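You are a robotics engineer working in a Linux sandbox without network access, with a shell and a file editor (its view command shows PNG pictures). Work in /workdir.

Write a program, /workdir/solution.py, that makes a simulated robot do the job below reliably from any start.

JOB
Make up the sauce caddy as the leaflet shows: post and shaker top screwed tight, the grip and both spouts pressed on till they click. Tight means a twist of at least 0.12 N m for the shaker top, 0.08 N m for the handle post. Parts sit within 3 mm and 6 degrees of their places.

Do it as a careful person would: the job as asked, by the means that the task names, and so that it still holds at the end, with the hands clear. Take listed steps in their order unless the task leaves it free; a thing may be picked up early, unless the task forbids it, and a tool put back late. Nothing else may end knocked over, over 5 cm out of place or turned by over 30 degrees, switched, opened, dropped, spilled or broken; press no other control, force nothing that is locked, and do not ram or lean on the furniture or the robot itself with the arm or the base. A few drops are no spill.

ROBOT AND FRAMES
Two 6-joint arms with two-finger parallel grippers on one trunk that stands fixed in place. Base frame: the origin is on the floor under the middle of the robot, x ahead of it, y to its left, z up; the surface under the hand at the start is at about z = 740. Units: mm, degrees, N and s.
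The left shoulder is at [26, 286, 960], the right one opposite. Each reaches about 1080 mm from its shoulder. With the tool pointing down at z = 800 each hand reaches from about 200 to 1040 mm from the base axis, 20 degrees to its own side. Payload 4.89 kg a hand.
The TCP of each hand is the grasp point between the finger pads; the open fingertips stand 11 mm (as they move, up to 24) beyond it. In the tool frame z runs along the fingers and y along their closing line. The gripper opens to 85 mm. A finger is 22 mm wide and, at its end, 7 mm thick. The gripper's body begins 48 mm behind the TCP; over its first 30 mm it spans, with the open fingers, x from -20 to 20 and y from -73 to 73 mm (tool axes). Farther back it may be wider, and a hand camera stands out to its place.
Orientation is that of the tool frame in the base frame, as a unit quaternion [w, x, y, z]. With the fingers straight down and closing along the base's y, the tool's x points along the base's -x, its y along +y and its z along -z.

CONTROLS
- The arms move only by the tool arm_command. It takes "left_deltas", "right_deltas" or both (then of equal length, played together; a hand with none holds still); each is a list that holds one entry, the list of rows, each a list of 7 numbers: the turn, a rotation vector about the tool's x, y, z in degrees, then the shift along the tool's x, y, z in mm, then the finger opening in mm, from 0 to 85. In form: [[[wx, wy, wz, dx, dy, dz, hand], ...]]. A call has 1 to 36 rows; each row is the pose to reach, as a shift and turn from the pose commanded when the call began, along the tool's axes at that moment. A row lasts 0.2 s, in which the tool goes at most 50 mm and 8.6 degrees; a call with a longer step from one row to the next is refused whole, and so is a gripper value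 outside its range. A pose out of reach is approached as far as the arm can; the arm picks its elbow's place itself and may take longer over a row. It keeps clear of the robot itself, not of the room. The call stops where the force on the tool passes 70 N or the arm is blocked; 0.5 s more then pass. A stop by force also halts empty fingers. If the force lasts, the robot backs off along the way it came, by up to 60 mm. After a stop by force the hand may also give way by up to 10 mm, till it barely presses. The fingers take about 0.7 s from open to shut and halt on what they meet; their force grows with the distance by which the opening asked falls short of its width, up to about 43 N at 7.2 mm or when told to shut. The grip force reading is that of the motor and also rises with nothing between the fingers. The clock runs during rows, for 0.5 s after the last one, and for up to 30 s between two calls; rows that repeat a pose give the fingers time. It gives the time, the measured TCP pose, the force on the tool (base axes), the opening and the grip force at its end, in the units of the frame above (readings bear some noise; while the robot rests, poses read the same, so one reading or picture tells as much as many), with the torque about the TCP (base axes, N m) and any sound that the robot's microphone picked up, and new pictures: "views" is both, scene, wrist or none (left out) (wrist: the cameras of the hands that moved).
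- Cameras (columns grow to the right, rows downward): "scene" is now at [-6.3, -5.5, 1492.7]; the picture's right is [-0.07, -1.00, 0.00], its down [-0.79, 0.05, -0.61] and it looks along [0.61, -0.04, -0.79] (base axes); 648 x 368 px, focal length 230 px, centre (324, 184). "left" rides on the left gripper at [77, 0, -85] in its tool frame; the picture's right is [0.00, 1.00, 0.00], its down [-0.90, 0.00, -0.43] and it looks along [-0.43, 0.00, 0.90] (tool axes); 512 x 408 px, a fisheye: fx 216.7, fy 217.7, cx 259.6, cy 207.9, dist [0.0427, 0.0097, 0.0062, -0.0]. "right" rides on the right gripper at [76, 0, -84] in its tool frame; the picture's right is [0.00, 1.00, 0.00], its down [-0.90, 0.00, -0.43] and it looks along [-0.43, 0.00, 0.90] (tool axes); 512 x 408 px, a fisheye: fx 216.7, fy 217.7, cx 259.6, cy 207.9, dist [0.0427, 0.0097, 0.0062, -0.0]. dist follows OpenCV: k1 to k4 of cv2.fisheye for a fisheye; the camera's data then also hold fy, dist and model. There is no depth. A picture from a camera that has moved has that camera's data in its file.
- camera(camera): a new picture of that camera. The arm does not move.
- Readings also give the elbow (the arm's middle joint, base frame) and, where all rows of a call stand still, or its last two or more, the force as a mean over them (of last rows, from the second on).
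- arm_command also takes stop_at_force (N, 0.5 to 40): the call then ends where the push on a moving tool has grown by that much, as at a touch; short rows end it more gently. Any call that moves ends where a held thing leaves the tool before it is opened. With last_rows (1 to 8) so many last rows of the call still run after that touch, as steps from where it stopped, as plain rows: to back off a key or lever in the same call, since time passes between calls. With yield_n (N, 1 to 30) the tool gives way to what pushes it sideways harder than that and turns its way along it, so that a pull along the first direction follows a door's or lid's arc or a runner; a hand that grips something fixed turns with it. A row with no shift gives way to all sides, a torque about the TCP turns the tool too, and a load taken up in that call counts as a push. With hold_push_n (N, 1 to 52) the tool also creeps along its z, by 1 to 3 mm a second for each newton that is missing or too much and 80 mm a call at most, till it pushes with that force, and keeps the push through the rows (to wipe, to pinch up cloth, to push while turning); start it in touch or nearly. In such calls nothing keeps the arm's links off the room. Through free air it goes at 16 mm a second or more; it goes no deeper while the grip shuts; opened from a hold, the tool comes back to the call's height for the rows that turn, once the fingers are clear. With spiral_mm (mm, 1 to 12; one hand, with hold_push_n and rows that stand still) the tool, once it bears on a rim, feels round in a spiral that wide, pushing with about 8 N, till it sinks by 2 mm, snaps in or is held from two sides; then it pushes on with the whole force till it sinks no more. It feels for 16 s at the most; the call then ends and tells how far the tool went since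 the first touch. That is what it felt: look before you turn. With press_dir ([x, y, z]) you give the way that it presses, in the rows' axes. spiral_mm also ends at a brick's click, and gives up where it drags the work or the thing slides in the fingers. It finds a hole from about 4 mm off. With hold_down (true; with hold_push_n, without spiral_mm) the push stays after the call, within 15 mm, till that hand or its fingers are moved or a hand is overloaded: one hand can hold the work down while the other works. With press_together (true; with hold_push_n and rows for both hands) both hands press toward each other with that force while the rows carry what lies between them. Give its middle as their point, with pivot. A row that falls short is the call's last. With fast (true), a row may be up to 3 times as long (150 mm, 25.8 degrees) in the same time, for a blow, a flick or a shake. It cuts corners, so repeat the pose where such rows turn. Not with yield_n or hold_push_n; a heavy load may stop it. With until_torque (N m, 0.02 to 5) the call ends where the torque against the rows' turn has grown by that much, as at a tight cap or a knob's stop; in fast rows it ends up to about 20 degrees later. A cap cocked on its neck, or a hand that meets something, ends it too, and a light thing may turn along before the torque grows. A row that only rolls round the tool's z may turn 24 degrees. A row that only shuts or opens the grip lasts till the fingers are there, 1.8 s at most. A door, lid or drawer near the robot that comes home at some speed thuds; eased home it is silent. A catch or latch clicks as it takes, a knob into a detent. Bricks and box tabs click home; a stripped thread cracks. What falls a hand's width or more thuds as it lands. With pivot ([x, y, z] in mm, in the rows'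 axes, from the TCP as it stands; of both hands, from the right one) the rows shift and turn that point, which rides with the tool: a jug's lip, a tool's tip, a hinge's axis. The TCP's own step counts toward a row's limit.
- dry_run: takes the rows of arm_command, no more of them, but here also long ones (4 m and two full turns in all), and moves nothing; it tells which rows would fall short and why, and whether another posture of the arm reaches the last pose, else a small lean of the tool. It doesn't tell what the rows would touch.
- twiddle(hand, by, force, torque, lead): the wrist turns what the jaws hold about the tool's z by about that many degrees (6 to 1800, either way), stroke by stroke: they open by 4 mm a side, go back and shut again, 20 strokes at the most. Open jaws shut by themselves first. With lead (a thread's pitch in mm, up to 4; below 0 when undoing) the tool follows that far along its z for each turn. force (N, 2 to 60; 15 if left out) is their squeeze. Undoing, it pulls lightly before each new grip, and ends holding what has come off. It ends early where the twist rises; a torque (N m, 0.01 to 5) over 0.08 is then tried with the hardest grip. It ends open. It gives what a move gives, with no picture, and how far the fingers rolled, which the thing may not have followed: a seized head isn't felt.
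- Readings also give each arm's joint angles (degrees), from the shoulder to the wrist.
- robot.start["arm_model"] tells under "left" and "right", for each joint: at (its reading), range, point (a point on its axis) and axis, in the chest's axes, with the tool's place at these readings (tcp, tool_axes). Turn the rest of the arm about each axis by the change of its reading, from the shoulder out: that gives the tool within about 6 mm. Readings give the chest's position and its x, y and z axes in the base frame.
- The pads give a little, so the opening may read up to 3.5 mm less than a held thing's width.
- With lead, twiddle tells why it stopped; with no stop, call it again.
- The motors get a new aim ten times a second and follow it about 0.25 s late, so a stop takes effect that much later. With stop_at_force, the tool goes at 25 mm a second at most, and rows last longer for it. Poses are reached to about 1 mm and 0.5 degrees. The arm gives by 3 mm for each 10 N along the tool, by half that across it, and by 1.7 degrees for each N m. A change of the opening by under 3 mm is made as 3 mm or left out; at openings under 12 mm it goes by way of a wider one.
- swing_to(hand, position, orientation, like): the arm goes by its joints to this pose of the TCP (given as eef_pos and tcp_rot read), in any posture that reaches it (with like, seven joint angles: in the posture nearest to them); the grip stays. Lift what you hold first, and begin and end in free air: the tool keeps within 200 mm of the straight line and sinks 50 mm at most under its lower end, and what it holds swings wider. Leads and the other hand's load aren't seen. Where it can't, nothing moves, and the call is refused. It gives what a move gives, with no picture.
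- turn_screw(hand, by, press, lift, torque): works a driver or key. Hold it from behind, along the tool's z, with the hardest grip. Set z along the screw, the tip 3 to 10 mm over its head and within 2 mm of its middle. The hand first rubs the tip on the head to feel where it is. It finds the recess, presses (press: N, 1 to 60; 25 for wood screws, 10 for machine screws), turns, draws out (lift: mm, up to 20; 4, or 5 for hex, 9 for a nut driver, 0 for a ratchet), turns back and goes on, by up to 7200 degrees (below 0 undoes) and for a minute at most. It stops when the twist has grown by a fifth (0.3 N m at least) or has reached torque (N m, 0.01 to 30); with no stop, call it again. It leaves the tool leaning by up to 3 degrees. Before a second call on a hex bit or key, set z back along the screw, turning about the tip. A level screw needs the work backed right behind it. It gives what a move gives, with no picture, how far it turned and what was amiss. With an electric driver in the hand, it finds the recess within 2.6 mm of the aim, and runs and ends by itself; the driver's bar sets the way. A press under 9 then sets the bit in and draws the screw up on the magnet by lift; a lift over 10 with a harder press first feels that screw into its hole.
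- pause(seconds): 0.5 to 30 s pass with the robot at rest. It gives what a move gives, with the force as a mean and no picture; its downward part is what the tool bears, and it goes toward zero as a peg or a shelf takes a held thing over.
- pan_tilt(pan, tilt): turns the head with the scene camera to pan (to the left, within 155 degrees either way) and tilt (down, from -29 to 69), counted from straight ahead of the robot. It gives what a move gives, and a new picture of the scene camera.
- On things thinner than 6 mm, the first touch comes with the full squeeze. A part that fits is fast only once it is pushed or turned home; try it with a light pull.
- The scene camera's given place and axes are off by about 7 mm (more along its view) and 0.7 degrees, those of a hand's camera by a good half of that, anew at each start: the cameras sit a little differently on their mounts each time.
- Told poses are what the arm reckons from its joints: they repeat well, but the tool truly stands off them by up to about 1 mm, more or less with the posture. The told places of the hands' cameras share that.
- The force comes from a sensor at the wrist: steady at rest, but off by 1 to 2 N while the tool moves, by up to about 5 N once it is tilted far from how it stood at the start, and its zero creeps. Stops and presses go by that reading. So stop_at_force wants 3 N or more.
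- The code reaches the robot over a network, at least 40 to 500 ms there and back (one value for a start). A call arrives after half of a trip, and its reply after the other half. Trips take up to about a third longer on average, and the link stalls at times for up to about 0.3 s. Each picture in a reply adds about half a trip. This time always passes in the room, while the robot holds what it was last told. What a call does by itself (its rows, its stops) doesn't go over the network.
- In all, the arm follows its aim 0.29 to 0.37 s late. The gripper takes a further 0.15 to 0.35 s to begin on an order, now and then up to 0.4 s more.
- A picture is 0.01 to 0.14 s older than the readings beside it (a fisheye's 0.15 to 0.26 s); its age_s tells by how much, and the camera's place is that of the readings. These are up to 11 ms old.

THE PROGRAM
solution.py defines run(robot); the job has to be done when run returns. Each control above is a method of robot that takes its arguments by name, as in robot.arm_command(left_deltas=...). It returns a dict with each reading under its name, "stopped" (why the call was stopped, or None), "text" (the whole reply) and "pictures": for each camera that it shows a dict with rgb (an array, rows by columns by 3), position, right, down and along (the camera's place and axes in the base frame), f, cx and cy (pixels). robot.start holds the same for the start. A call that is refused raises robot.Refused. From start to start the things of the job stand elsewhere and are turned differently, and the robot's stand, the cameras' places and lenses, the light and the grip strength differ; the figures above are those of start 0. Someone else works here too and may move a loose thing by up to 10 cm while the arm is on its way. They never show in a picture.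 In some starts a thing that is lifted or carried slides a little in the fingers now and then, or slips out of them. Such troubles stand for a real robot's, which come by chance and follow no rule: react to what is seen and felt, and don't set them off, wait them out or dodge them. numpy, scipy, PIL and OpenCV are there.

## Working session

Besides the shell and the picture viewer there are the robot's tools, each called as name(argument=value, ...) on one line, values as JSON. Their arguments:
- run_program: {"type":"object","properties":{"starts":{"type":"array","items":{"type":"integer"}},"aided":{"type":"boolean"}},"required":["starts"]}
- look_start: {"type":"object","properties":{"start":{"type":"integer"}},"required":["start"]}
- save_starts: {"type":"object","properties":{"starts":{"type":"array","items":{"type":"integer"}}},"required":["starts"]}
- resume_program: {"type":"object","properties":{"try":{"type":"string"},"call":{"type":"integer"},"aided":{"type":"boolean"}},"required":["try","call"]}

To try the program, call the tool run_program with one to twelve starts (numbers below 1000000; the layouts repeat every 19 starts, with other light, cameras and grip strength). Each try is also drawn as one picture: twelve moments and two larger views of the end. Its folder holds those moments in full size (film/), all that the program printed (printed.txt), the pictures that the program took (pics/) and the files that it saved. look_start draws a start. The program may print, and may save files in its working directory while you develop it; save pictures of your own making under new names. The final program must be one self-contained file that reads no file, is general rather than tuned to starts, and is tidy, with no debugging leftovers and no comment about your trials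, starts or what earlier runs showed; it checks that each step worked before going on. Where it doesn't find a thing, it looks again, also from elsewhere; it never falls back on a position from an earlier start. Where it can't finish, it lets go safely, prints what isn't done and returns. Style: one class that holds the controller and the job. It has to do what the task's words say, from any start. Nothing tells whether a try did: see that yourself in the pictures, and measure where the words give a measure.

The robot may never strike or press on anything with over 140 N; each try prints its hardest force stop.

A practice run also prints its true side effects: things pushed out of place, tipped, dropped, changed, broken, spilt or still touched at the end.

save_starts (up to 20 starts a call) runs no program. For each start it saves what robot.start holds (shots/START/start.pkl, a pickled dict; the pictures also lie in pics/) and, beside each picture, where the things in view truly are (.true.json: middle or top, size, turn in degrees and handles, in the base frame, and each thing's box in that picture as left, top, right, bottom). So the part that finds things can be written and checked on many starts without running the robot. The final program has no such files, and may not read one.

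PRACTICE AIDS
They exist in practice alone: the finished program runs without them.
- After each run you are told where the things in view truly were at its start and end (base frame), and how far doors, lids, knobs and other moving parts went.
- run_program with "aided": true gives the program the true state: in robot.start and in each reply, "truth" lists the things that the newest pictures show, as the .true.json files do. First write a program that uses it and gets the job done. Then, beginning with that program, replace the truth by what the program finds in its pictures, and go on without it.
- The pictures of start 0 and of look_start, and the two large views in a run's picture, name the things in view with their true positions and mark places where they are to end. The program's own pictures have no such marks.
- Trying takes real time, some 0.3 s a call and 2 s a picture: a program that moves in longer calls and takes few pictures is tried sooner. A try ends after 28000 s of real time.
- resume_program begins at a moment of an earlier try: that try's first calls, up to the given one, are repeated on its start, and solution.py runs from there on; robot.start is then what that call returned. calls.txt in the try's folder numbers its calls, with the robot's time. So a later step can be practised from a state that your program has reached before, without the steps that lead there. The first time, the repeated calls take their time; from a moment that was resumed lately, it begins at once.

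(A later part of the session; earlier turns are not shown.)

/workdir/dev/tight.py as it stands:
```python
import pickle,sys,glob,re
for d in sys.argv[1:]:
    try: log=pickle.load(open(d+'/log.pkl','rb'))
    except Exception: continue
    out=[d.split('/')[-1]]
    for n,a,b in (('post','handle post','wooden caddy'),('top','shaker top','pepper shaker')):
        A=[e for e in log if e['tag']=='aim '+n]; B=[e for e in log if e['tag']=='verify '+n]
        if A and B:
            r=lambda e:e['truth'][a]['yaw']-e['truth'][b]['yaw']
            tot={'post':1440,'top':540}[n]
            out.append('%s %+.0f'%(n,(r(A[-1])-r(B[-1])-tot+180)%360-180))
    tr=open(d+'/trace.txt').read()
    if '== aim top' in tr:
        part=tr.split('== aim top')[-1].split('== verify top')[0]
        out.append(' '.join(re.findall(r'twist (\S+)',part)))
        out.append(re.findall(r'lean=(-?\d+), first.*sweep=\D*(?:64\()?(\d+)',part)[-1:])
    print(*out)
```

run_program(starts=[37,38,39,40,41,42,43,44,45,46,47,48], aided=true)

```text
start 37: the program ran to its end; ended at 969 s after 636 calls; force stops 0; side effects: none; picture: runs/037_start37/film.png
truly, at the start (base frame, mm): wooden caddy middle [716.0, -11.0, 761.0], turned -98.0 degrees; soy bottle middle [940.0, -321.0, 794.0], turned 145.0 degrees; vinegar bottle middle [704.0, -207.0, 799.0], turned -77.0 degrees; chilli pot middle [667.0, 206.0, 766.0], turned 18.0 degrees; pepper shaker middle [777.0, 148.0, 776.0], turned 80.0 degrees; toothpick holder middle [541.0, 183.0, 776.0], turned 29.0 degrees; chilli pot lid middle [651.0, -279.0, 754.0], turned 3.0 degrees; handle post middle [859.0, -201.0, 751.0], turned 168.0 degrees; handle grip middle [567.0, -187.0, 753.0], turned -72.0 degrees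; red spout middle [598.0, -71.0, 756.0], turned 70.0 degrees; yellow spout middle [786.0, 205.0, 756.0], turned 58.0 degrees; shaker top middle [567.0, -8.0, 749.0], turned -58.0 degrees; caddy leaflet middle [915.0, 74.0, 883.0], turned -90.0 degrees; light switch rocker middle [986.0, 150.0, 1243.0], turned to 7.0 degrees (shut -7.0, open 7.0); door lever middle [1026.0, 511.0, 1021.0], turned to -0.0 degrees (shut 0.0, open 40.0); clay lid middle [745.0, -463.0, 754.0], turned -90.0 degrees
truly, at the end (base frame, mm): wooden caddy middle [717.0, -11.0, 761.0], turned -97.0 degrees; soy bottle middle [755.0, 52.0, 804.0], turned 103.0 degrees; vinegar bottle middle [739.0, -83.0, 809.0], turned -122.0 degrees; chilli pot middle [696.0, 61.0, 776.0], turned -117.0 degrees; pepper shaker middle [688.0, -7.0, 786.0], turned 89.0 degrees; toothpick holder middle [680.0, -74.0, 786.0], turned -74.0 degrees; chilli pot lid middle [696.0, 61.0, 809.0], turned -87.0 degrees; handle post middle [747.0, -15.0, 843.0], turned -151.0 degrees; handle grip middle [747.0, -15.0, 918.0], turned -154.0 degrees; red spout middle [755.0, 52.0, 865.0], turned 25.0 degrees; yellow spout middle [739.0, -83.0, 875.0], turned -7.0 degrees; shaker top middle [688.0, -7.0, 823.0], turned -36.0 degrees; tea tray middle [560.0, -605.0, 747.0], turned 0.0 degrees; tea strainer middle [745.0, -550.0, 765.0], turned -90.0 degrees; clay lid middle [745.0, -463.0, 754.0], turned -90.0 degrees
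truly, parts that move: light switch rocker turns from -7 (shut) to 7 (open) degrees: 7 at the start, 7 to 7 on the way, 7 at the end; door lever turns from 0 (shut) to 40 (open) degrees: -0 at the start, -0 to -0 on the way, -0 at the end
Setback: the soy bottle slipped out of the fingers.
  in aim soy 206 right [ 935.7 -320.8 1048.9   -0.2   12. ] ['thud']
Setback: the toothpick holder slipped out of the fingers.
  in aim picks 435 left [599.6 -35.2 855.2  39.2  -0.4] []
The caddy is made up.
cpu 43 pecks {'grip': 3, 'red': 4}

start 38: the program ran to its end; ended at 943 s after 532 calls; force stops 0; side effects: none; picture: runs/037_start38/film.png
truly, at the start (base frame, mm): wooden caddy middle [530.0, -10.0, 761.0], turned -90.0 degrees; soy bottle middle [741.0, -281.0, 794.0], turned -55.0 degrees; vinegar bottle middle [633.0, -261.0, 799.0], turned 88.0 degrees; chilli pot middle [384.0, 34.0, 766.0], turned -115.0 degrees; pepper shaker middle [565.0, 235.0, 776.0], turned 20.0 degrees; toothpick holder middle [425.0, 200.0, 776.0], turned 49.0 degrees; chilli pot lid middle [457.0, -292.0, 754.0], turned -19.0 degrees; handle post middle [566.0, -269.0, 751.0], turned 98.0 degrees; handle grip middle [390.0, -135.0, 753.0], turned -117.0 degrees; red spout middle [409.0, -205.0, 756.0], turned 28.0 degrees; yellow spout middle [342.0, -40.0, 756.0], turned -79.0 degrees; shaker top middle [495.0, 226.0, 749.0], turned -170.0 degrees; caddy leaflet middle [712.0, 63.0, 883.0], turned -88.0 degrees; clay lid middle [545.0, -463.0, 754.0], turned -90.0 degrees; tea strainer middle [545.0, -550.0, 765.0], turned -90.0 degrees; clay cup middle [545.0, -636.0, 765.0], turned -90.0 degrees
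truly, at the end (base frame, mm): wooden caddy middle [531.0, -10.0, 761.0], turned -90.0 degrees; soy bottle middle [561.0, 57.0, 804.0], turned -84.0 degrees; vinegar bottle middle [561.0, -77.0, 809.0], turned -62.0 degrees; chilli pot middle [501.0, 58.0, 776.0], turned 124.0 degrees; pepper shaker middle [502.0, -9.0, 786.0], turned 77.0 degrees; toothpick holder middle [500.0, -77.0, 786.0], turned -12.0 degrees; chilli pot lid middle [502.0, 59.0, 809.0], turned -109.0 degrees; handle post middle [561.0, -10.0, 843.0], turned -30.0 degrees; handle grip middle [561.0, -10.0, 918.0], turned 153.0 degrees; red spout middle [561.0, 57.0, 865.0], turned -108.0 degrees; yellow spout middle [561.0, -77.0, 875.0], turned -140.0 degrees; shaker top middle [502.0, -9.0, 823.0], turned 67.0 degrees; tea strainer middle [545.0, -550.0, 765.0], turned -90.0 degrees; tea tray middle [360.0, -605.0, 747.0], turned 0.0 degrees; clay lid middle [545.0, -463.0, 754.0], turned -90.0 degrees; clay cup middle [545.0, -636.0, 765.0], turned -90.0 degrees
truly, parts that move: door lever turns from 0 (shut) to 40 (open) degrees: -0 at the start, -0 to -0 on the way, -0 at the end
The caddy is made up.
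cpu 31 pecks {'red': 3, 'pot': 3, 'shaker': 4}

start 39: the program ran to its end; ended at 919 s after 549 calls; force stops 0; side effects: none; picture: runs/037_start39/film.png
truly, at the start (base frame, mm): wooden caddy middle [593.0, -119.0, 761.0], turned -89.0 degrees; soy bottle middle [759.0, -380.0, 794.0], turned 110.0 degrees; vinegar bottle middle [563.0, -360.0, 799.0], turned -168.0 degrees; chilli pot middle [580.0, 54.0, 766.0], turned 121.0 degrees; pepper shaker middle [624.0, 154.0, 776.0], turned -142.0 degrees; toothpick holder middle [493.0, 18.0, 776.0], turned -85.0 degrees; chilli pot lid middle [435.0, -411.0, 754.0], turned 103.0 degrees; handle post middle [430.0, -273.0, 751.0], turned -98.0 degrees; handle grip middle [412.0, -49.0, 753.0], turned 53.0 degrees; red spout middle [353.0, -361.0, 756.0], turned 40.0 degrees; yellow spout middle [419.0, 85.0, 756.0], turned 175.0 degrees; shaker top middle [445.0, -157.0, 749.0], turned 71.0 degrees; caddy leaflet middle [758.0, -70.0, 883.0], turned -88.0 degrees; light switch rocker middle [835.0, 50.0, 1243.0], turned to 7.0 degrees (shut -7.0, open 7.0); tea strainer middle [595.0, -650.0, 765.0], turned -90.0 degrees; clay lid middle [595.0, -563.0, 754.0], turned -90.0 degrees
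truly, at the end (base frame, mm): wooden caddy middle [593.0, -119.0, 761.0], turned -89.0 degrees; soy bottle middle [622.0, -49.0, 804.0], turned -21.0 degrees; vinegar bottle middle [626.0, -185.0, 809.0], turned 57.0 degrees; chilli pot middle [562.0, -52.0, 776.0], turned -1.0 degrees; pepper shaker middle [564.0, -120.0, 786.0], turned -34.0 degrees; toothpick holder middle [566.0, -188.0, 786.0], turned -141.0 degrees; chilli pot lid middle [562.0, -52.0, 809.0], turned 11.0 degrees; handle post middle [623.0, -118.0, 843.0], turned -111.0 degrees; handle grip middle [623.0, -118.0, 918.0], turned -37.0 degrees; red spout middle [622.0, -49.0, 865.0], turned 35.0 degrees; yellow spout middle [626.0, -185.0, 875.0], turned 39.0 degrees; shaker top middle [564.0, -120.0, 823.0], turned 91.0 degrees; clay lid middle [595.0, -563.0, 754.0], turned -90.0 degrees; tea tray middle [410.0, -705.0, 747.0], turned 0.0 degrees; tea strainer middle [595.0, -650.0, 765.0], turned -90.0 degrees; clay cup middle [595.0, -736.0, 765.0], turned -90.0 degrees
truly, parts that move: light switch rocker turns from -7 (shut) to 7 (open) degrees: 7 at the start, 7 to 7 on the way, 7 at the end; door lever turns from 0 (shut) to 40 (open) degrees: -0 at the start, -0 to -0 on the way, -0 at the end
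The caddy is made up.
cpu 35 pecks {'post': 3, 'grip': 4, 'red': 8, 'yellow': 4}

start 40: the program ran to its end; ended at 820 s after 507 calls; force stops 0; side effects: none; picture: runs/037_start40/film.png
truly, at the start (base frame, mm): wooden caddy middle [707.0, 1.0, 761.0], turned -93.0 degrees; soy bottle middle [619.0, -231.0, 794.0], turned -81.0 degrees; vinegar bottle middle [720.0, -203.0, 799.0], turned 83.0 degrees; chilli pot middle [661.0, 229.0, 766.0], turned 64.0 degrees; pepper shaker middle [626.0, 155.0, 776.0], turned -111.0 degrees; toothpick holder middle [487.0, 71.0, 776.0], turned -75.0 degrees; chilli pot lid middle [494.0, -278.0, 754.0], turned 126.0 degrees; handle post middle [701.0, -361.0, 751.0], turned 123.0 degrees; handle grip middle [597.0, -330.0, 753.0], turned -147.0 degrees; red spout middle [781.0, -218.0, 756.0], turned 143.0 degrees; yellow spout middle [588.0, 226.0, 756.0], turned -141.0 degrees; shaker top middle [569.0, -15.0, 749.0], turned -158.0 degrees; clay lid middle [695.0, -463.0, 754.0], turned -90.0 degrees; tea strainer middle [695.0, -550.0, 765.0], turned -90.0 degrees; tea tray middle [510.0, -605.0, 747.0], turned 0.0 degrees; clay cup middle [695.0, -636.0, 765.0], turned -90.0 degrees
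truly, at the end (base frame, mm): wooden caddy middle [709.0, 1.0, 761.0], turned -92.0 degrees; soy bottle middle [741.0, 69.0, 804.0], turned -126.0 degrees; vinegar bottle middle [737.0, -68.0, 809.0], turned 38.0 degrees; chilli pot middle [682.0, 70.0, 776.0], turned -71.0 degrees; pepper shaker middle [680.0, 1.0, 786.0], turned 90.0 degrees; toothpick holder middle [677.0, -67.0, 786.0], turned -135.0 degrees; chilli pot lid middle [682.0, 69.0, 809.0], turned 35.0 degrees; handle post middle [739.0, 0.0, 843.0], turned 139.0 degrees; handle grip middle [739.0, 0.0, 918.0], turned 108.0 degrees; red spout middle [741.0, 69.0, 865.0], turned 84.0 degrees; yellow spout middle [737.0, -68.0, 875.0], turned -82.0 degrees; shaker top middle [680.0, 1.0, 823.0], turned 133.0 degrees; tea tray middle [510.0, -605.0, 747.0], turned 0.0 degrees; tea strainer middle [695.0, -550.0, 765.0], turned -90.0 degrees; clay lid middle [695.0, -463.0, 754.0], turned -90.0 degrees; clay cup middle [695.0, -636.0, 765.0], turned -90.0 degrees
truly, parts that move: light switch rocker turns from -7 (shut) to 7 (open) degrees: 7 at the start, 7 to 7 on the way, 7 at the end; door lever turns from 0 (shut) to 40 (open) degrees: -0 at the start, -0 to -0 on the way, -0 at the end
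The caddy is made up.
cpu 32 pecks {'red': 4}

start 41: the program ran to its end; ended at 909 s after 599 calls; force stops 0; side effects: none; picture: runs/037_start41/film.png
truly, at the start (base frame, mm): wooden caddy middle [697.0, -31.0, 761.0], turned -90.0 degrees; soy bottle middle [557.0, -279.0, 794.0], turned 17.0 degrees; vinegar bottle middle [803.0, -285.0, 799.0], turned 135.0 degrees; chilli pot middle [602.0, 200.0, 766.0], turned 133.0 degrees; pepper shaker middle [714.0, 250.0, 776.0], turned 146.0 degrees; toothpick holder middle [559.0, 20.0, 776.0], turned 144.0 degrees; chilli pot lid middle [628.0, -293.0, 754.0], turned -175.0 degrees; handle post middle [621.0, -201.0, 751.0], turned 180.0 degrees; handle grip middle [521.0, -111.0, 753.0], turned 115.0 degrees; red spout middle [727.0, -230.0, 756.0], turned 89.0 degrees; yellow spout middle [541.0, 82.0, 756.0], turned 179.0 degrees; shaker top middle [686.0, 162.0, 749.0], turned -141.0 degrees; clay lid middle [695.0, -463.0, 754.0], turned -90.0 degrees; tea strainer middle [695.0, -550.0, 765.0], turned -90.0 degrees; caddy leaflet middle [865.0, 62.0, 883.0], turned -91.0 degrees; tea tray middle [510.0, -605.0, 747.0], turned 0.0 degrees
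truly, at the end (base frame, mm): wooden caddy middle [698.0, -31.0, 761.0], turned -90.0 degrees; soy bottle middle [729.0, 38.0, 804.0], turned -28.0 degrees; vinegar bottle middle [729.0, -98.0, 809.0], turned -1.0 degrees; chilli pot middle [668.0, 38.0, 776.0], turned 13.0 degrees; pepper shaker middle [669.0, -31.0, 786.0], turned 154.0 degrees; toothpick holder middle [668.0, -99.0, 786.0], turned 84.0 degrees; chilli pot lid middle [667.0, 37.0, 809.0], turned 96.0 degrees; handle post middle [728.0, -31.0, 843.0], turned 43.0 degrees; handle grip middle [728.0, -31.0, 918.0], turned 26.0 degrees; red spout middle [729.0, 38.0, 865.0], turned 42.0 degrees; yellow spout middle [729.0, -98.0, 875.0], turned -111.0 degrees; shaker top middle [669.0, -31.0, 823.0], turned -88.0 degrees; tea tray middle [510.0, -605.0, 747.0], turned 0.0 degrees; tea strainer middle [695.0, -550.0, 765.0], turned -90.0 degrees; clay lid middle [695.0, -463.0, 754.0], turned -90.0 degrees; clay cup middle [695.0, -636.0, 765.0], turned -90.0 degrees
truly, parts that move: light switch rocker turns from -7 (shut) to 7 (open) degrees: 7 at the start, 7 to 7 on the way, 7 at the end; door lever turns from 0 (shut) to 40 (open) degrees: -0 at the start, -0 to -0 on the way, -0 at the end
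Setback: the red spout is not where it was.
  in fetch red 257 right [ 727.3 -229.2  806.4    0.2   -0.1] []
The caddy is made up.
cpu 41 pecks {'grip': 5, 'yellow': 4, 'pot': 3}

start 42: the program ran to its end; ended at 889 s after 540 calls; force stops 0; side effects: none; picture: runs/037_start42/film.png
truly, at the start (base frame, mm): wooden caddy middle [603.0, 58.0, 761.0], turned -87.0 degrees; soy bottle middle [487.0, -166.0, 794.0], turned -164.0 degrees; vinegar bottle middle [809.0, -318.0, 799.0], turned 45.0 degrees; chilli pot middle [565.0, 341.0, 766.0], turned 111.0 degrees; pepper shaker middle [454.0, 152.0, 776.0], turned -84.0 degrees; toothpick holder middle [553.0, 207.0, 776.0], turned 162.0 degrees; chilli pot lid middle [487.0, -264.0, 754.0], turned 162.0 degrees; handle post middle [589.0, -149.0, 751.0], turned 113.0 degrees; handle grip middle [589.0, -284.0, 753.0], turned -112.0 degrees; red spout middle [644.0, -285.0, 756.0], turned 177.0 degrees; yellow spout middle [634.0, 287.0, 756.0], turned -120.0 degrees; shaker top middle [453.0, 249.0, 749.0], turned -159.0 degrees; clay lid middle [645.0, -413.0, 754.0], turned -90.0 degrees; light switch rocker middle [886.0, 200.0, 1243.0], turned to 7.0 degrees (shut -7.0, open 7.0); caddy leaflet middle [803.0, 12.0, 883.0], turned -85.0 degrees; tea strainer middle [645.0, -500.0, 765.0], turned -90.0 degrees
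truly, at the end (base frame, mm): wooden caddy middle [604.0, 58.0, 761.0], turned -87.0 degrees; soy bottle middle [630.0, 128.0, 804.0], turned 61.0 degrees; vinegar bottle middle [638.0, -8.0, 809.0], turned -91.0 degrees; chilli pot middle [569.0, 123.0, 776.0], turned -9.0 degrees; pepper shaker middle [573.0, 57.0, 786.0], turned 16.0 degrees; toothpick holder middle [578.0, -11.0, 786.0], turned 71.0 degrees; chilli pot lid middle [570.0, 124.0, 809.0], turned 72.0 degrees; handle post middle [634.0, 60.0, 843.0], turned -25.0 degrees; handle grip middle [634.0, 60.0, 918.0], turned -162.0 degrees; red spout middle [630.0, 128.0, 865.0], turned 40.0 degrees; yellow spout middle [638.0, -8.0, 875.0], turned 110.0 degrees; shaker top middle [573.0, 57.0, 823.0], turned -174.0 degrees; tea tray middle [460.0, -555.0, 747.0], turned 0.0 degrees; tea strainer middle [645.0, -500.0, 765.0], turned -90.0 degrees; clay cup middle [645.0, -586.0, 765.0], turned -90.0 degrees; clay lid middle [645.0, -413.0, 754.0], turned -90.0 degrees
truly, parts that move: light switch rocker turns from -7 (shut) to 7 (open) degrees: 7 at the start, 7 to 7 on the way, 7 at the end; door lever turns from 0 (shut) to 40 (open) degrees: -0 at the start, -0 to -0 on the way, -0 at the end
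The caddy is made up.
cpu 33 pecks {'red': 4, 'yellow': 4}

start 43: the program ran to its end; ended at 913 s after 566 calls; force stops 0; side effects: none; picture: runs/037_start43/film.png
truly, at the start (base frame, mm): wooden caddy middle [730.0, -44.0, 761.0], turned -109.0 degrees; soy bottle middle [708.0, -378.0, 794.0], turned -60.0 degrees; vinegar bottle middle [614.0, -386.0, 799.0], turned 167.0 degrees; chilli pot middle [759.0, 230.0, 766.0], turned 49.0 degrees; pepper shaker middle [681.0, 197.0, 776.0], turned -53.0 degrees; toothpick holder middle [727.0, -283.0, 776.0], turned -65.0 degrees; chilli pot lid middle [647.0, -299.0, 754.0], turned 87.0 degrees; handle post middle [576.0, -206.0, 751.0], turned 179.0 degrees; handle grip middle [584.0, 74.0, 753.0], turned -35.0 degrees; red spout middle [816.0, -309.0, 756.0], turned 82.0 degrees; yellow spout middle [587.0, -122.0, 756.0], turned 115.0 degrees; shaker top middle [766.0, 139.0, 749.0], turned 16.0 degrees; clay lid middle [745.0, -513.0, 754.0], turned -90.0 degrees; tea strainer middle [745.0, -600.0, 765.0], turned -90.0 degrees
truly, at the end (base frame, mm): wooden caddy middle [730.0, -46.0, 761.0], turned -110.0 degrees; soy bottle middle [781.0, 8.0, 804.0], turned -120.0 degrees; vinegar bottle middle [734.0, -119.0, 809.0], turned 107.0 degrees; chilli pot middle [726.0, 27.0, 776.0], turned -101.0 degrees; pepper shaker middle [702.0, -35.0, 786.0], turned -5.0 degrees; toothpick holder middle [678.0, -98.0, 786.0], turned -140.0 degrees; chilli pot lid middle [726.0, 27.0, 809.0], turned -19.0 degrees; handle post middle [758.0, -56.0, 843.0], turned -54.0 degrees; handle grip middle [758.0, -56.0, 918.0], turned -125.0 degrees; red spout middle [781.0, 8.0,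 865.0], turned 21.0 degrees; yellow spout middle [734.0, -119.0, 875.0], turned 55.0 degrees; shaker top middle [702.0, -35.0, 823.0], turned 23.0 degrees; tea tray middle [560.0, -655.0, 747.0], turned 0.0 degrees; tea strainer middle [745.0, -600.0, 765.0], turned -90.0 degrees; clay lid middle [745.0, -513.0, 754.0], turned -90.0 degrees
truly, parts that move: light switch rocker turns from -7 (shut) to 7 (open) degrees: 7 at the start, 7 to 7 on the way, 7 at the end; door lever turns from 0 (shut) to 40 (open) degrees: -0 at the start, -0 to -0 on the way, -0 at the end
The caddy is made up.
cpu 32 pecks {'yellow': 6, 'pot': 3, 'top': 4, 'lid': 6}

start 44: the program ran to its end; ended at 1049 s after 552 calls; force stops 0; side effects: none; picture: runs/037_start44/film.png
truly, at the start (base frame, mm): wooden caddy middle [623.0, -4.0, 761.0], turned 90.0 degrees; soy bottle middle [827.0, -206.0, 794.0], turned -82.0 degrees; vinegar bottle middle [513.0, -201.0, 799.0], turned -89.0 degrees; chilli pot middle [458.0, 312.0, 766.0], turned -73.0 degrees; pepper shaker middle [581.0, 215.0, 776.0], turned 26.0 degrees; toothpick holder middle [572.0, 140.0, 776.0], turned -58.0 degrees; chilli pot lid middle [587.0, -303.0, 754.0], turned -50.0 degrees; handle post middle [690.0, -204.0, 751.0], turned -22.0 degrees; handle grip middle [706.0, -307.0, 753.0], turned -83.0 degrees; red spout middle [472.0, -64.0, 756.0], turned 43.0 degrees; yellow spout middle [500.0, 77.0, 756.0], turned 162.0 degrees; shaker top middle [529.0, 296.0, 749.0], turned 85.0 degrees; clay lid middle [645.0, -413.0, 754.0], turned -90.0 degrees; tea strainer middle [645.0, -500.0, 765.0], turned -90.0 degrees; light switch rocker middle [886.0, 200.0, 1243.0], turned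 to 7.0 degrees (shut -7.0, open 7.0); caddy leaflet middle [820.0, 100.0, 883.0], turned -90.0 degrees
truly, at the end (base frame, mm): wooden caddy middle [622.0, -3.0, 761.0], turned 89.0 degrees; soy bottle middle [590.0, -71.0, 804.0], turned -37.0 degrees; vinegar bottle middle [593.0, 66.0, 809.0], turned -135.0 degrees; chilli pot middle [650.0, -71.0, 776.0], turned -163.0 degrees; pepper shaker middle [653.0, -3.0, 786.0], turned 66.0 degrees; toothpick holder middle [653.0, 65.0, 786.0], turned -88.0 degrees; chilli pot lid middle [649.0, -72.0, 809.0], turned -140.0 degrees; handle post middle [592.0, -3.0, 843.0], turned 126.0 degrees; handle grip middle [592.0, -3.0, 918.0], turned 8.0 degrees; red spout middle [590.0, -71.0, 865.0], turned -1.0 degrees; yellow spout middle [593.0, 66.0, 875.0], turned -83.0 degrees; shaker top middle [653.0, -3.0, 823.0], turned 21.0 degrees; tea tray middle [460.0, -555.0, 747.0], turned 0.0 degrees; tea strainer middle [645.0, -500.0, 765.0], turned -90.0 degrees; clay cup middle [645.0, -586.0, 765.0], turned -90.0 degrees; clay lid middle [645.0, -413.0, 754.0], turned -90.0 degrees
truly, parts that move: light switch rocker turns from -7 (shut) to 7 (open) degrees: 7 at the start, 7 to 7 on the way, 7 at the end; door lever turns from 0 (shut) to 40 (open) degrees: -0 at the start, -0 to -0 on the way, -0 at the end
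The caddy is made up.
cpu 36 pecks {'grip': 5, 'red': 18}

start 45: the program ran to its end; ended at 884 s after 564 calls; force stops 0; side effects: none; picture: runs/037_start45/film.png
truly, at the start (base frame, mm): wooden caddy middle [436.0, -67.0, 761.0], turned -175.0 degrees; soy bottle middle [594.0, -106.0, 794.0], turned -130.0 degrees; vinegar bottle middle [576.0, -188.0, 799.0], turned 141.0 degrees; chilli pot middle [367.0, 91.0, 766.0], turned -116.0 degrees; pepper shaker middle [470.0, 53.0, 776.0], turned -147.0 degrees; toothpick holder middle [559.0, 173.0, 776.0], turned 58.0 degrees; chilli pot lid middle [380.0, -424.0, 754.0], turned -93.0 degrees; handle post middle [426.0, -318.0, 751.0], turned 177.0 degrees; handle grip middle [367.0, -214.0, 753.0], turned 0.0 degrees; red spout middle [501.0, -229.0, 756.0], turned -167.0 degrees; yellow spout middle [441.0, 176.0, 756.0], turned -117.0 degrees; shaker top middle [588.0, 8.0, 749.0], turned -30.0 degrees; caddy leaflet middle [716.0, -55.0, 883.0], turned -90.0 degrees; tea strainer middle [545.0, -650.0, 765.0], turned -90.0 degrees; clay lid middle [545.0, -563.0, 754.0], turned -90.0 degrees; clay cup middle [545.0, -736.0, 765.0], turned -90.0 degrees
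truly, at the end (base frame, mm): wooden caddy middle [435.0, -68.0, 761.0], turned -175.0 degrees; soy bottle middle [507.0, -92.0, 804.0], turned 139.0 degrees; vinegar bottle middle [371.0, -103.0, 809.0], turned 51.0 degrees; chilli pot middle [500.0, -33.0, 776.0], turned 34.0 degrees; pepper shaker middle [432.0, -38.0, 786.0], turned -142.0 degrees; toothpick holder middle [366.0, -45.0, 786.0], turned -91.0 degrees; chilli pot lid middle [499.0, -33.0, 809.0], turned -73.0 degrees; handle post middle [438.0, -98.0, 843.0], turned -155.0 degrees; handle grip middle [438.0, -98.0, 918.0], turned -90.0 degrees; red spout middle [507.0, -92.0, 865.0], turned 103.0 degrees; yellow spout middle [371.0, -103.0, 875.0], turned 154.0 degrees; shaker top middle [432.0, -38.0, 823.0], turned 78.0 degrees; clay lid middle [545.0, -563.0, 754.0], turned -90.0 degrees; tea strainer middle [545.0, -650.0, 765.0], turned -90.0 degrees; tea tray middle [360.0, -705.0, 747.0], turned 0.0 degrees; clay cup middle [545.0, -736.0, 765.0], turned -90.0 degrees
truly, parts that move: door lever turns from 0 (shut) to 40 (open) degrees: -0 at the start, -0 to -0 on the way, -0 at the end
The caddy is made up.
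cpu 32 pecks {'grip': 4, 'red': 5, 'yellow': 4, 'pot': 6}

start 46: the program ran to its end; ended at 991 s after 550 calls; force stops 0; side effects: none; picture: runs/037_start46/film.png
truly, at the start (base frame, mm): wooden caddy middle [515.0, 19.0, 761.0], turned 174.0 degrees; soy bottle middle [367.0, -341.0, 794.0], turned -60.0 degrees; vinegar bottle middle [630.0, -293.0, 799.0], turned -113.0 degrees; chilli pot middle [332.0, 167.0, 766.0], turned -17.0 degrees; pepper shaker middle [449.0, -154.0, 776.0], turned -11.0 degrees; toothpick holder middle [396.0, 295.0, 776.0], turned 145.0 degrees; chilli pot lid middle [522.0, -129.0, 754.0], turned 176.0 degrees; handle post middle [333.0, 52.0, 751.0], turned 157.0 degrees; handle grip middle [438.0, 161.0, 753.0], turned -53.0 degrees; red spout middle [392.0, -145.0, 756.0], turned -73.0 degrees; yellow spout middle [550.0, 137.0, 756.0], turned -82.0 degrees; shaker top middle [538.0, 263.0, 749.0], turned -150.0 degrees; light switch rocker middle [786.0, 150.0, 1243.0], turned to 7.0 degrees (shut -7.0, open 7.0); caddy leaflet middle [716.0, 45.0, 883.0], turned -90.0 degrees; door lever middle [826.0, 511.0, 1021.0], turned to -0.0 degrees (shut 0.0, open 40.0); clay lid middle [545.0, -463.0, 754.0], turned -90.0 degrees
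truly, at the end (base frame, mm): wooden caddy middle [515.0, 18.0, 761.0], turned 172.0 degrees; soy bottle middle [578.0, -23.0, 804.0], turned -149.0 degrees; vinegar bottle middle [443.0, -2.0, 809.0], turned 157.0 degrees; chilli pot middle [586.0, 38.0, 776.0], turned 88.0 degrees; pepper shaker middle [520.0, 48.0, 786.0], turned -55.0 degrees; toothpick holder middle [452.0, 56.0, 786.0], turned 145.0 degrees; chilli pot lid middle [587.0, 37.0, 809.0], turned 160.0 degrees; handle post middle [510.0, -12.0, 843.0], turned -42.0 degrees; handle grip middle [510.0, -12.0, 918.0], turned -143.0 degrees; red spout middle [578.0, -23.0, 865.0], turned -23.0 degrees; yellow spout middle [443.0, -2.0, 875.0], turned -171.0 degrees; shaker top middle [520.0, 48.0, 823.0], turned -56.0 degrees; tea strainer middle [545.0, -550.0, 765.0], turned -90.0 degrees; tea tray middle [360.0, -605.0, 747.0], turned 0.0 degrees; clay lid middle [545.0, -463.0, 754.0], turned -90.0 degrees; clay cup middle [545.0, -636.0, 765.0], turned -90.0 degrees
truly, parts that move: light switch rocker turns from -7 (shut) to 7 (open) degrees: 7 at the start, 7 to 7 on the way, 7 at the end; door lever turns from 0 (shut) to 40 (open) degrees: -0 at the start, -0 to -0 on the way, -0 at the end
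The caddy is made up.
cpu 31 pecks {'post': 8, 'yellow': 4, 'top': 4}

start 47: the program ran to its end; ended at 981 s after 559 calls; force stops 0; side effects: none; picture: runs/037_start47/film.png
truly, at the start (base frame, mm): wooden caddy middle [645.0, -20.0, 761.0], turned -88.0 degrees; soy bottle middle [537.0, -180.0, 794.0], turned -22.0 degrees; vinegar bottle middle [794.0, -224.0, 799.0], turned 75.0 degrees; chilli pot middle [640.0, 194.0, 766.0], turned 12.0 degrees; pepper shaker middle [676.0, 293.0, 776.0], turned -73.0 degrees; toothpick holder middle [515.0, -328.0, 776.0], turned 154.0 degrees; chilli pot lid middle [658.0, -286.0, 754.0], turned -114.0 degrees; handle post middle [501.0, -30.0, 751.0], turned -137.0 degrees; handle grip middle [491.0, 50.0, 753.0], turned -134.0 degrees; red spout middle [451.0, -199.0, 756.0], turned 52.0 degrees; yellow spout middle [446.0, -111.0, 756.0], turned 65.0 degrees; shaker top middle [464.0, 117.0, 749.0], turned 136.0 degrees; caddy leaflet middle [810.0, 82.0, 883.0], turned -92.0 degrees; clay lid middle [645.0, -463.0, 754.0], turned -90.0 degrees; tea strainer middle [645.0, -550.0, 765.0], turned -90.0 degrees; tea tray middle [460.0, -605.0, 747.0], turned 0.0 degrees
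truly, at the end (base frame, mm): wooden caddy middle [645.0, -20.0, 761.0], turned -88.0 degrees; soy bottle middle [672.0, 50.0, 804.0], turned -157.0 degrees; vinegar bottle middle [679.0, -86.0, 809.0], turned -60.0 degrees; chilli pot middle [613.0, 47.0, 776.0], turned -109.0 degrees; pepper shaker middle [615.0, -22.0, 786.0], turned -51.0 degrees; toothpick holder middle [618.0, -88.0, 786.0], turned 93.0 degrees; chilli pot lid middle [612.0, 47.0, 809.0], turned 156.0 degrees; handle post middle [675.0, -19.0, 843.0], turned -128.0 degrees; handle grip middle [675.0, -19.0, 918.0], turned 136.0 degrees; red spout middle [672.0, 50.0, 865.0], turned -83.0 degrees; yellow spout middle [679.0, -86.0, 875.0], turned -69.0 degrees; shaker top middle [615.0, -22.0, 823.0], turned 67.0 degrees; tea tray middle [460.0, -605.0, 747.0], turned 0.0 degrees; tea strainer middle [645.0, -550.0, 765.0], turned -90.0 degrees; clay lid middle [645.0, -463.0, 754.0], turned -90.0 degrees; clay cup middle [645.0, -636.0, 765.0], turned -90.0 degrees
truly, parts that move: door lever turns from 0 (shut) to 40 (open) degrees: -0 at the start, -0 to -0 on the way, -0 at the end
The caddy is made up.
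cpu 31 pecks {'grip': 3, 'red': 3, 'pot': 4, 'picks': 4}

start 48: the program ran to its end; ended at 969 s after 652 calls; force stops 0; side effects: sc chilli on the floor; picture: runs/037_start48/film.png
truly, at the start (base frame, mm): wooden caddy middle [436.0, -39.0, 761.0], turned 98.0 degrees; soy bottle middle [402.0, -253.0, 794.0], turned 100.0 degrees; vinegar bottle middle [603.0, -253.0, 799.0], turned -49.0 degrees; chilli pot middle [378.0, 220.0, 766.0], turned 169.0 degrees; pepper shaker middle [565.0, 78.0, 776.0], turned -64.0 degrees; toothpick holder middle [573.0, 147.0, 776.0], turned -30.0 degrees; chilli pot lid middle [718.0, -341.0, 754.0], turned 131.0 degrees; handle post middle [504.0, -246.0, 751.0], turned -103.0 degrees; handle grip middle [333.0, -202.0, 753.0], turned 71.0 degrees; red spout middle [360.0, -409.0, 756.0], turned 172.0 degrees; yellow spout middle [480.0, 178.0, 756.0], turned -82.0 degrees; shaker top middle [479.0, 245.0, 749.0], turned 87.0 degrees; light switch rocker middle [785.0, 100.0, 1243.0], turned to 7.0 degrees (shut -7.0, open 7.0); caddy leaflet middle [692.0, 18.0, 883.0], turned -90.0 degrees; clay lid middle [545.0, -513.0, 754.0], turned -90.0 degrees; tea strainer middle [545.0, -600.0, 765.0], turned -90.0 degrees
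truly, at the end (base frame, mm): wooden caddy middle [436.0, -37.0, 761.0], turned 98.0 degrees; soy bottle middle [416.0, -109.0, 804.0], turned -36.0 degrees; vinegar bottle middle [397.0, 26.0, 809.0], turned 176.0 degrees; chilli pot middle [-612.0, 711.0, 24.0], turned -27.0 degrees; pepper shaker middle [565.0, 78.0, 776.0], turned -64.0 degrees; toothpick holder middle [573.0, 147.0, 776.0], turned -30.0 degrees; chilli pot lid middle [718.0, -341.0, 754.0], turned 131.0 degrees; handle post middle [406.0, -42.0, 843.0], turned -15.0 degrees; handle grip middle [406.0, -42.0, 918.0], turned 162.0 degrees; red spout middle [416.0, -109.0, 865.0], turned 90.0 degrees; yellow spout middle [397.0, 26.0, 875.0], turned 147.0 degrees; shaker top middle [479.0, 245.0, 749.0], turned 87.0 degrees; tea strainer middle [545.0, -600.0, 765.0], turned -90.0 degrees; clay lid middle [545.0, -513.0, 754.0], turned -90.0 degrees; tea tray middle [360.0, -655.0, 747.0], turned 0.0 degrees; clay cup middle [545.0, -686.0, 765.0], turned -90.0 degrees
truly, parts that move: light switch rocker turns from -7 (shut) to 7 (open) degrees: 7 at the start, 7 to 7 on the way, 7 at the end; door lever turns from 0 (shut) to 40 (open) degrees: -0 at the start, -0 to -0 on the way, -0 at the end
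Setback: the chilli pot slipped out of the fingers.
  in aim pot 349 left [338.7 206.9 974.   70.8 -11.8] ['thud']
Setback: not in sight: chilli pot.
  in survey 408 left [600.4 221.5 927.   25.2   0.2] ['thud']
Setback: not in sight: chilli pot.
  in survey 468 right [582.9 -98.7 926.8  49.5   0.3] ['thud']
Setback: not in sight: chilli pot.
  in survey 528 right [ 581.7 -199.7  926.8   50.1   -0.1] ['thud']
Setback: not in sight: chilli pot.
  in survey 588 right [ 582.9 -192.8  926.3   49.7    0.2] ['thud']
Setback: not in sight: chilli pot.
  in survey 648 right [ 582.7 -152.1  927.    49.7    0.1] ['thud']
Not done: chilli pot, pepper shaker, toothpick holder, shaker top, chilli pot lid.
cpu 72 pecks {'grip': 7, 'red': 4}
```

```bash
cd /workdir/runs; grep -n -A12 "== fetch pot" 037_start48/trace.txt | cut -c1-260 | head -30; sed -n '340,353p' 037_start48/calls.txt | cut -c1-330; echo; grep -n -A8 "== fetch soy" 037_start37/trace.txt | cut -c1-260 | head -12; sed -n '200,208p' 037_start37/calls.txt | cut -c1-330; cd ../dev; python3 tight.py ../runs/037*
```

```text
136:== fetch pot call 334 t 532.4 pic 42
137-    find pot 1 25 [380.  220.5 766. ] tilt 0 0.77 0.77 err [2.  0.5 0. ] 0
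138-    find pot 2 25 [379.2 219.8 766. ] tilt 0 0.75 0.72 err [ 1.2 -0.2  0. ] 0
139-== aim pot call 347 t 550.8 pic 44
140-    namespace(merit=np.float64(29.440949859476277), hand='left', lean=-12, pick_yaw=np.float64(-15.0), put_yaw=np.float64(0.0))
141-Setback: the chilli pot slipped out of the fingers.
142-  in aim pot 349 left [338.7 206.9 974.   70.8 -11.8] ['thud']
143-== survey call 352 t 557.3 pic 44
144-    caddy 12 [436.1 -36.7  98. ] [] 2278 0.86 ([436.0, -37.0, 761.0], 98.0)
145-    shows yellow 12 0.92 0.93 True
146-    shows red 12 0.83 0.82 True
147-    shows grip 12 0.87 0.75 True
148-    find shaker 12 25 [565.2  78.8 776.5] tilt 0 0.89 0.50 err [0.2 0.8 0.5] 0
340 538.6 s arm_command
341 538.6 s camera
342 540.8 s arm_command
343 543.0 s arm_command
344 544.3 s arm_command
345 547.5 s arm_command
346 549.7 s arm_command
347 550.8 s arm_command
348 551.9 s dry_run
349 553.6 s arm_command
350 555.2 s arm_command
351 556.4 s arm_command
352 557.3 s arm_command
353 557.6 s dry_run

74:== fetch soy call 194 t 335.1 pic 26
75-    find soy 1 25 [ 940.8 -319.5  794. ] tilt 0 0.62 0.62 err [0.8 1.5 0. ] 0
76-    find soy 2 25 [ 940.8 -321.   794. ] tilt 0 0.62 0.60 err [0.8 0.  0. ] 0
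77-== aim soy call 204 t 346.1 pic 28
78-    namespace(merit=np.float64(30.155703549156073), hand='right', lean=12, pick_yaw=np.float64(0.0), put_yaw=np.float64(-45.0))
79-Setback: the soy bottle slipped out of the fingers.
80-  in aim soy 206 right [ 935.7 -320.8 1048.9   -0.2   12. ] ['thud']
81-== survey call 209 t 351.6 pic 28
82-    caddy 12 [717.3 -10.6 263. ] [] 3960 0.90 ([717.0, -11.0, 761.0], -97.0)
--
93:== fetch soy call 251 t 410.2 pic 40
94-    find soy 1 25 [ 940.8 -319.5  794. ] tilt 0 0.62 0.62 err [0.8 0.5 0. ] 0
200 341.5 s arm_command
201 341.6 s camera
202 343.5 s arm_command
203 345.0 s arm_command
204 346.1 s arm_command
205 346.8 s dry_run
206 348.2 s arm_command
207 349.8 s arm_command
208 350.7 s arm_command
037_start37 post +1 top -13 0.060 0.051 0.025 0.018 0.114 0.165 0.145 [('20', '115')]
037_start38 post +1 top +0 0.055 0.006 0.024 0.004 0.096 0.139 0.097 0.202 [('20', '120')]
037_start39 post +0 top -1 0.004 0.039 0.015 0.007 0.145 0.230 0.180 [('20', '115')]
037_start40 post +0 top -1 0.027 0.027 0.024 0.038 0.079 0.138 0.197 [('20', '120')]
037_start41 post +1 top +0 0.069 0.036 0.059 0.014 0.046 0.123 0.112 0.155 0.152 [('20', '120')]
037_start42 post -1 top -7 0.026 0.009 0.062 0.030 0.081 0.159 0.150 [('20', '120')]
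037_start43 post +1 top -5 -0.032 0.075 0.067 0.013 0.038 0.134 0.153 0.086 0.113 0.141 [('20', '120')]
037_start44 post +0 top -1 0.010 0.049 0.040 0.037 0.052 0.153 0.176 [('-20', '120')]
037_start45 post +2 top -14 0.037 0.021 0.054 0.026 -0.037 0.049 0.136 0.144 [('20', '100')]
037_start46 post +1 top -4 0.064 0.041 -0.014 0.040 0.081 0.049 0.175 0.183 [('20', '120')]
037_start47 post +0 top +1 0.020 0.058 0.046 0.003 0.087 0.118 0.102 0.236 0.248 [('20', '120')]
037_start48 post +0
```

View /workdir/runs/037_start48/film.png

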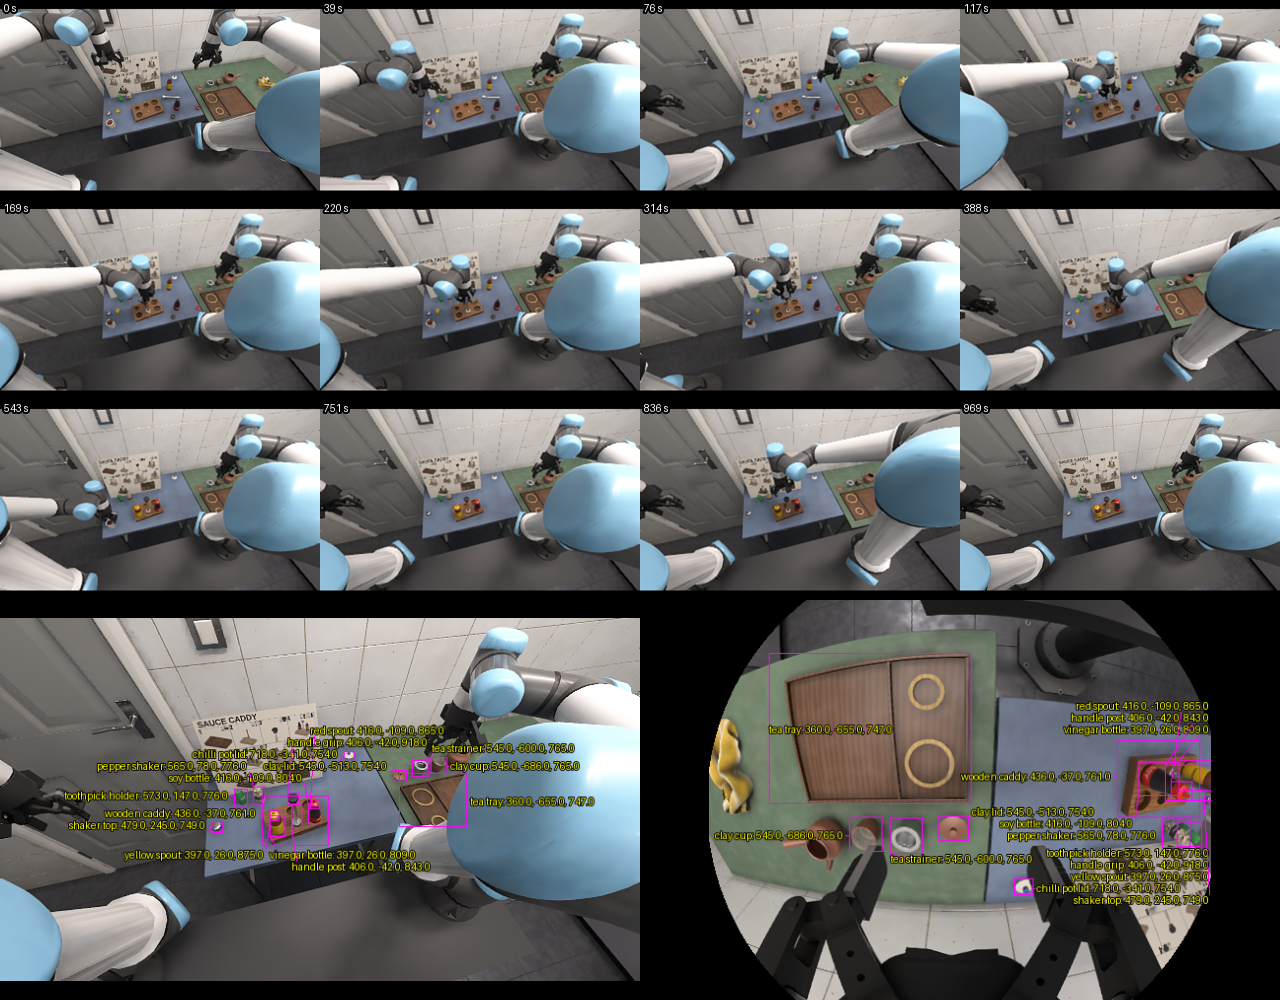

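```bash
cd /workdir/dev; cat tight.py; cat ../src/x_exp.py; for r in 37 45 47; do echo == $r; awk '/== aim top/{f=1} /== verify top/{f=0} f' ../runs/037_start$r/trace.txt | grep -E "push|twist" | tail -12 | cut -c1-170; done
```

```text
import pickle,sys,glob,re
for d in sys.argv[1:]:
    try: log=pickle.load(open(d+'/log.pkl','rb'))
    except Exception: continue
    out=[d.split('/')[-1]]
    for n,a,b in (('post','handle post','wooden caddy'),('top','shaker top','pepper shaker')):
        A=[e for e in log if e['tag']=='aim '+n]; B=[e for e in log if e['tag']=='verify '+n]
        if A and B:
            r=lambda e:e['truth'][a]['yaw']-e['truth'][b]['yaw']
            tot={'post':1440,'top':540}[n]
            out.append('%s %+.0f'%(n,(r(A[-1])-r(B[-1])-tot+180)%360-180))
    tr=open(d+'/trace.txt').read()
    if '== aim top' in tr:
        part=tr.split('== aim top')[-1].split('== verify top')[0]
        out.append(' '.join(re.findall(r'twist (\S+)',part)))
        out.append(re.findall(r'lean=(-?\d+), first.*sweep=\D*(?:64\()?(\d+)',part)[-1:])
    print(*out)

np.set_printoptions(suppress=True,precision=2,linewidth=200)
def run(robot):
    j=SauceCaddyJob(robot); h='left'; name='top'; spec=PARTS[name]; thread=THREADS[name]
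    j.opening[h]=45
    centre=np.array([435.,-39.8,TABLE+73.6]); first=-25; lean=20; turned=0
    def rep(tag,truth=False):
        l=j.reading; p,R=j.frame(h); F=np.array(l[h+'_contact_force']); T=np.array(l[h+'_ft_torque']); s=''
        if truth:
            tr={x['name']:x for x in robot.camera(camera='left')['truth']}
            s='top %s shaker %s rel %s'%(tr['shaker top']['yaw'],tr['pepper shaker']['yaw'],(-62-tr['shaker top']['yaw']+tr['pepper shaker']['yaw'])%360) if 'shaker top' in tr and 'pepper shaker' in tr else str(list(tr))
        print('%-7s yaw %6.1f z %.1f'%(tag,j.pose(h)[3],p[2]),'Ft',F@R,'Tt',T@R,'est1 %.3f est2 %.3f'%(j.twist(h),-(T@R)[2]/np.cos(np.radians(lean))),s,(l['stopped'] or '')[:30])
    def poses_at(yaws): return grasp_pose(name, centre + Z * thread.length * max(0, 1 - turned / thread.turn), yaws, lean)
    for k,(sweep,force) in enumerate([(115,10)]*4+[(100,10),(60,20),(60,20),(60,20),(60,26),(60,26)]):
        print('stroke',k)
        rep('open'); j.fingers(h,0); rep('shut')
        j.push(h,force); rep('push')
        for part in range(2):
            j.push(h,force,sweep/2); rep('turned',part==1)
        turned+=sweep
        j.command(h,[np.zeros(6)]*3); rep('still')
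        j.ease(h); rep('eased'); j.fingers(h,45); rep('open')
        j.move(h,*poses_at(np.linspace(first-sweep,first,int(np.ceil(sweep/7.5))+1)[1:]))
== 37
    push 10 turn 115 call 536 t 815.0 left [685.2   0.1 844.6 -65.   20.4] F [0.4, 0.3, 9.0] w 34.9 
    twist 0.051
    push 10 turn 115 call 541 t 827.3 left [684.7   1.2 843.7 -64.8  20.3] F [-0.7, 1.5, 9.6] w 34.9 
    twist 0.025
    push 10 turn 115 call 546 t 839.0 left [685.1   0.5 842.7 -65.3  20.2] F [-0.9, 1.4, 10.3] w 34.9 
    twist 0.018
    push 10 turn 100 call 551 t 850.8 left [683.5  -0.7 841.1 -49.5  20.3] F [-1.3, 1.6, 9.9] w 34.9 
    twist 0.114
    push 20 turn 50 call 556 t 860.9 left [681.5  -7.4 838.7  -0.2  20.5] F [-0.3, -1.1, 19.3] w 34.6 
    twist 0.165
    push 20 turn 50 call 561 t 869.3 left [681.3  -7.2 836.8   0.6  20.5] F [0.7, -1.0, 16.7] w 34.9 
    twist 0.145
== 45
    push 10 turn 100 call 466 t 735.6 right [ 438.1  -32.6  844.  -124.9   19.8] F [0.1, 1.5, 9.4] w 34.7 
    twist 0.054
    push 10 turn 100 call 471 t 747.0 right [ 438.3  -31.8  842.6 -125.    19.9] F [1.6, 0.1, 10.5] w 34.4 
    twist 0.026
    push 10 turn 100 call 476 t 757.8 right [ 437.5  -32.1  842.  -124.8   20.4] F [-0.1, -0.7, 8.6] w 34.7 
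    twist -0.037
    push 10 turn 60 call 481 t 768.3 right [431.6 -30.5 841.  -85.   20. ] F [-1.8, -0.4, 10.3] w 34.4 
    twist 0.049
    push 20 turn 50 call 486 t 777.3 right [430.9 -30.1 837.7 -74.9  20.5] F [-3.3, -0.5, 20.1] w 34.7 
    twist 0.136
    push 20 turn 50 call 491 t 785.6 right [430.6 -30.6 838.  -74.9  20.6] F [-2.0, -0.1, 18.1] w 34.7 
    twist 0.144
== 47
    push 10 turn 120 call 459 t 813.2 left [610.3 -13.6 841.4 -60.   20.6] F [0.1, -2.2, 9.5] w 34.8 
    twist 0.003
    push 10 turn 80 call 464 t 825.2 left [607.1 -18.4 841.2 -19.5  20.7] F [1.8, -2.1, 8.7] w 34.8 
    twist 0.087
    push 20 turn 50 call 469 t 835.1 left [607.2 -23.6 839.9  10.3  20.8] F [2.0, -1.6, 19.2] w 34.8 
    twist 0.118
    push 20 turn 50 call 474 t 844.2 left [607.7 -23.4 839.2  10.3  21. ] F [-0.1, -0.7, 19.2] w 34.8 
    twist 0.102
    push 21 turn 50 call 479 t 854.3 left [607.7 -22.7 836.8  10.3  20.4] F [3.4, -3.8, 20.1] w 34.3 
    twist 0.236
    push 21 turn 50 call 484 t 864.0 left [607.  -22.9 836.9  10.3  21.1] F [6.4, -5.1, 20.5] w 34.8 
    twist 0.248
```

```bash
cd /workdir/dev; python3 tight.py ../runs/031* ../runs/032* | cut -c1-150; grep -l "crack" ../runs/*/printed.txt ../runs/*/trace.txt 2>/dev/null; grep -n "twist\|until_torque" e*.py | cut -c1-200 | head -20
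```

```text
031_start1 post +1 top +0 0.024 -0.026 -0.045 0.012 0.069 0.189 0.217 [('20', '120')]
031_start10 post +2
031_start11 post +0 top +1 0.034 0.028 0.015 0.048 0.082 0.218 0.258 [('10', '120')]
031_start12 post +0 top -8 0.128 0.137 0.123 0.157 0.154 0.235 0.231 [('20', '120')]
031_start13 post -1 top +1 -0.015 0.027 -0.042 0.016 0.024 0.171 0.201 [('20', '120')]
031_start2 post +0 top -7 -0.037 -0.023 -0.055 -0.067 0.010 0.115 0.122 0.161 0.163 [('20', '115')]
031_start3 post +0 top +0 0.075 0.087 0.095 0.119 0.210 0.293 0.229 [('20', '120')]
031_start4 post +1 top +1 0.033 0.012 0.032 -0.000 0.059 0.081 0.151 0.143 [('10', '115')]
031_start5 post +0 top +0 0.068 0.025 0.037 0.059 0.049 0.083 0.199 0.240 [('20', '120')]
031_start6 post +0 top -12 -0.010 0.031 0.003 -0.003 0.062 0.115 0.060 0.153 0.155 [('-20', '120')]
031_start8
031_start9 post +0 top -7 0.058 0.010 0.016 0.021 0.001 0.166 0.130 0.117 0.122 0.094 0.117 0.098 0.099 0.128 0.146 [('20', '120')]
032_start10 post +0 top -7 0.022 0.015 0.015 0.032 0.061 0.118 0.124 0.120 0.107 0.115 0.117 0.136 0.096 0.124 0.166 [('-20', '115')]
032_start14 post +0 top -1 0.034 0.020 0.021 0.024 0.104 0.127 0.108 0.082 0.172 0.188 [('20', '120')]
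032_start15 post -1 top +0 0.025 0.027 -0.004 0.031 0.030 0.068 0.105 0.121 0.162 0.089 0.191 [('20', '90')]
032_start16 post +1 top +0 0.015 -0.000 0.036 -0.010 0.059 0.158 0.162 [('20', '110')]
032_start17 post +0 top +0 0.057 0.024 0.041 -0.009 0.055 0.139 0.142 [('-20', '115')]
032_start18 post +1 top +0 0.058 0.005 0.042 0.049 0.107 0.085 0.059 0.205 0.091 0.205 [('20', '125')]
032_start19 post +0 top -8 0.058 -0.004 0.051 -0.006 0.075 0.143 0.152 [('20', '110')]
032_start20 post +1 top +1 -0.016 0.020 0.029 0.040 0.048 0.142 0.282 [('20', '120')]
032_start21 post +0 top -5 0.052 0.066 0.020 0.034 0.177 0.161 0.152 [('20', '115')]
032_start22 post +1 top +0 0.006 0.064 0.021 0.010 0.116 0.137 0.098 0.098 0.132 0.200 [('20', '120')]
032_start7 post +1 top +0 0.012 0.020 0.044 0.034 0.021 0.187 0.146 0.189 [('20', '100')]
032_start8 post +1 top -8 0.036 0.020 0.026 0.036 0.064 0.180 0.135 [('20', '120')]
e6.py:8:        r=j.send(h,rows,hold_push_n=6,until_torque=0.12); j.show(h,'turn'); tr()
e_peck.py:16:            if mode=='twist': SauceCaddyJob.push(j,h,10,32)
```

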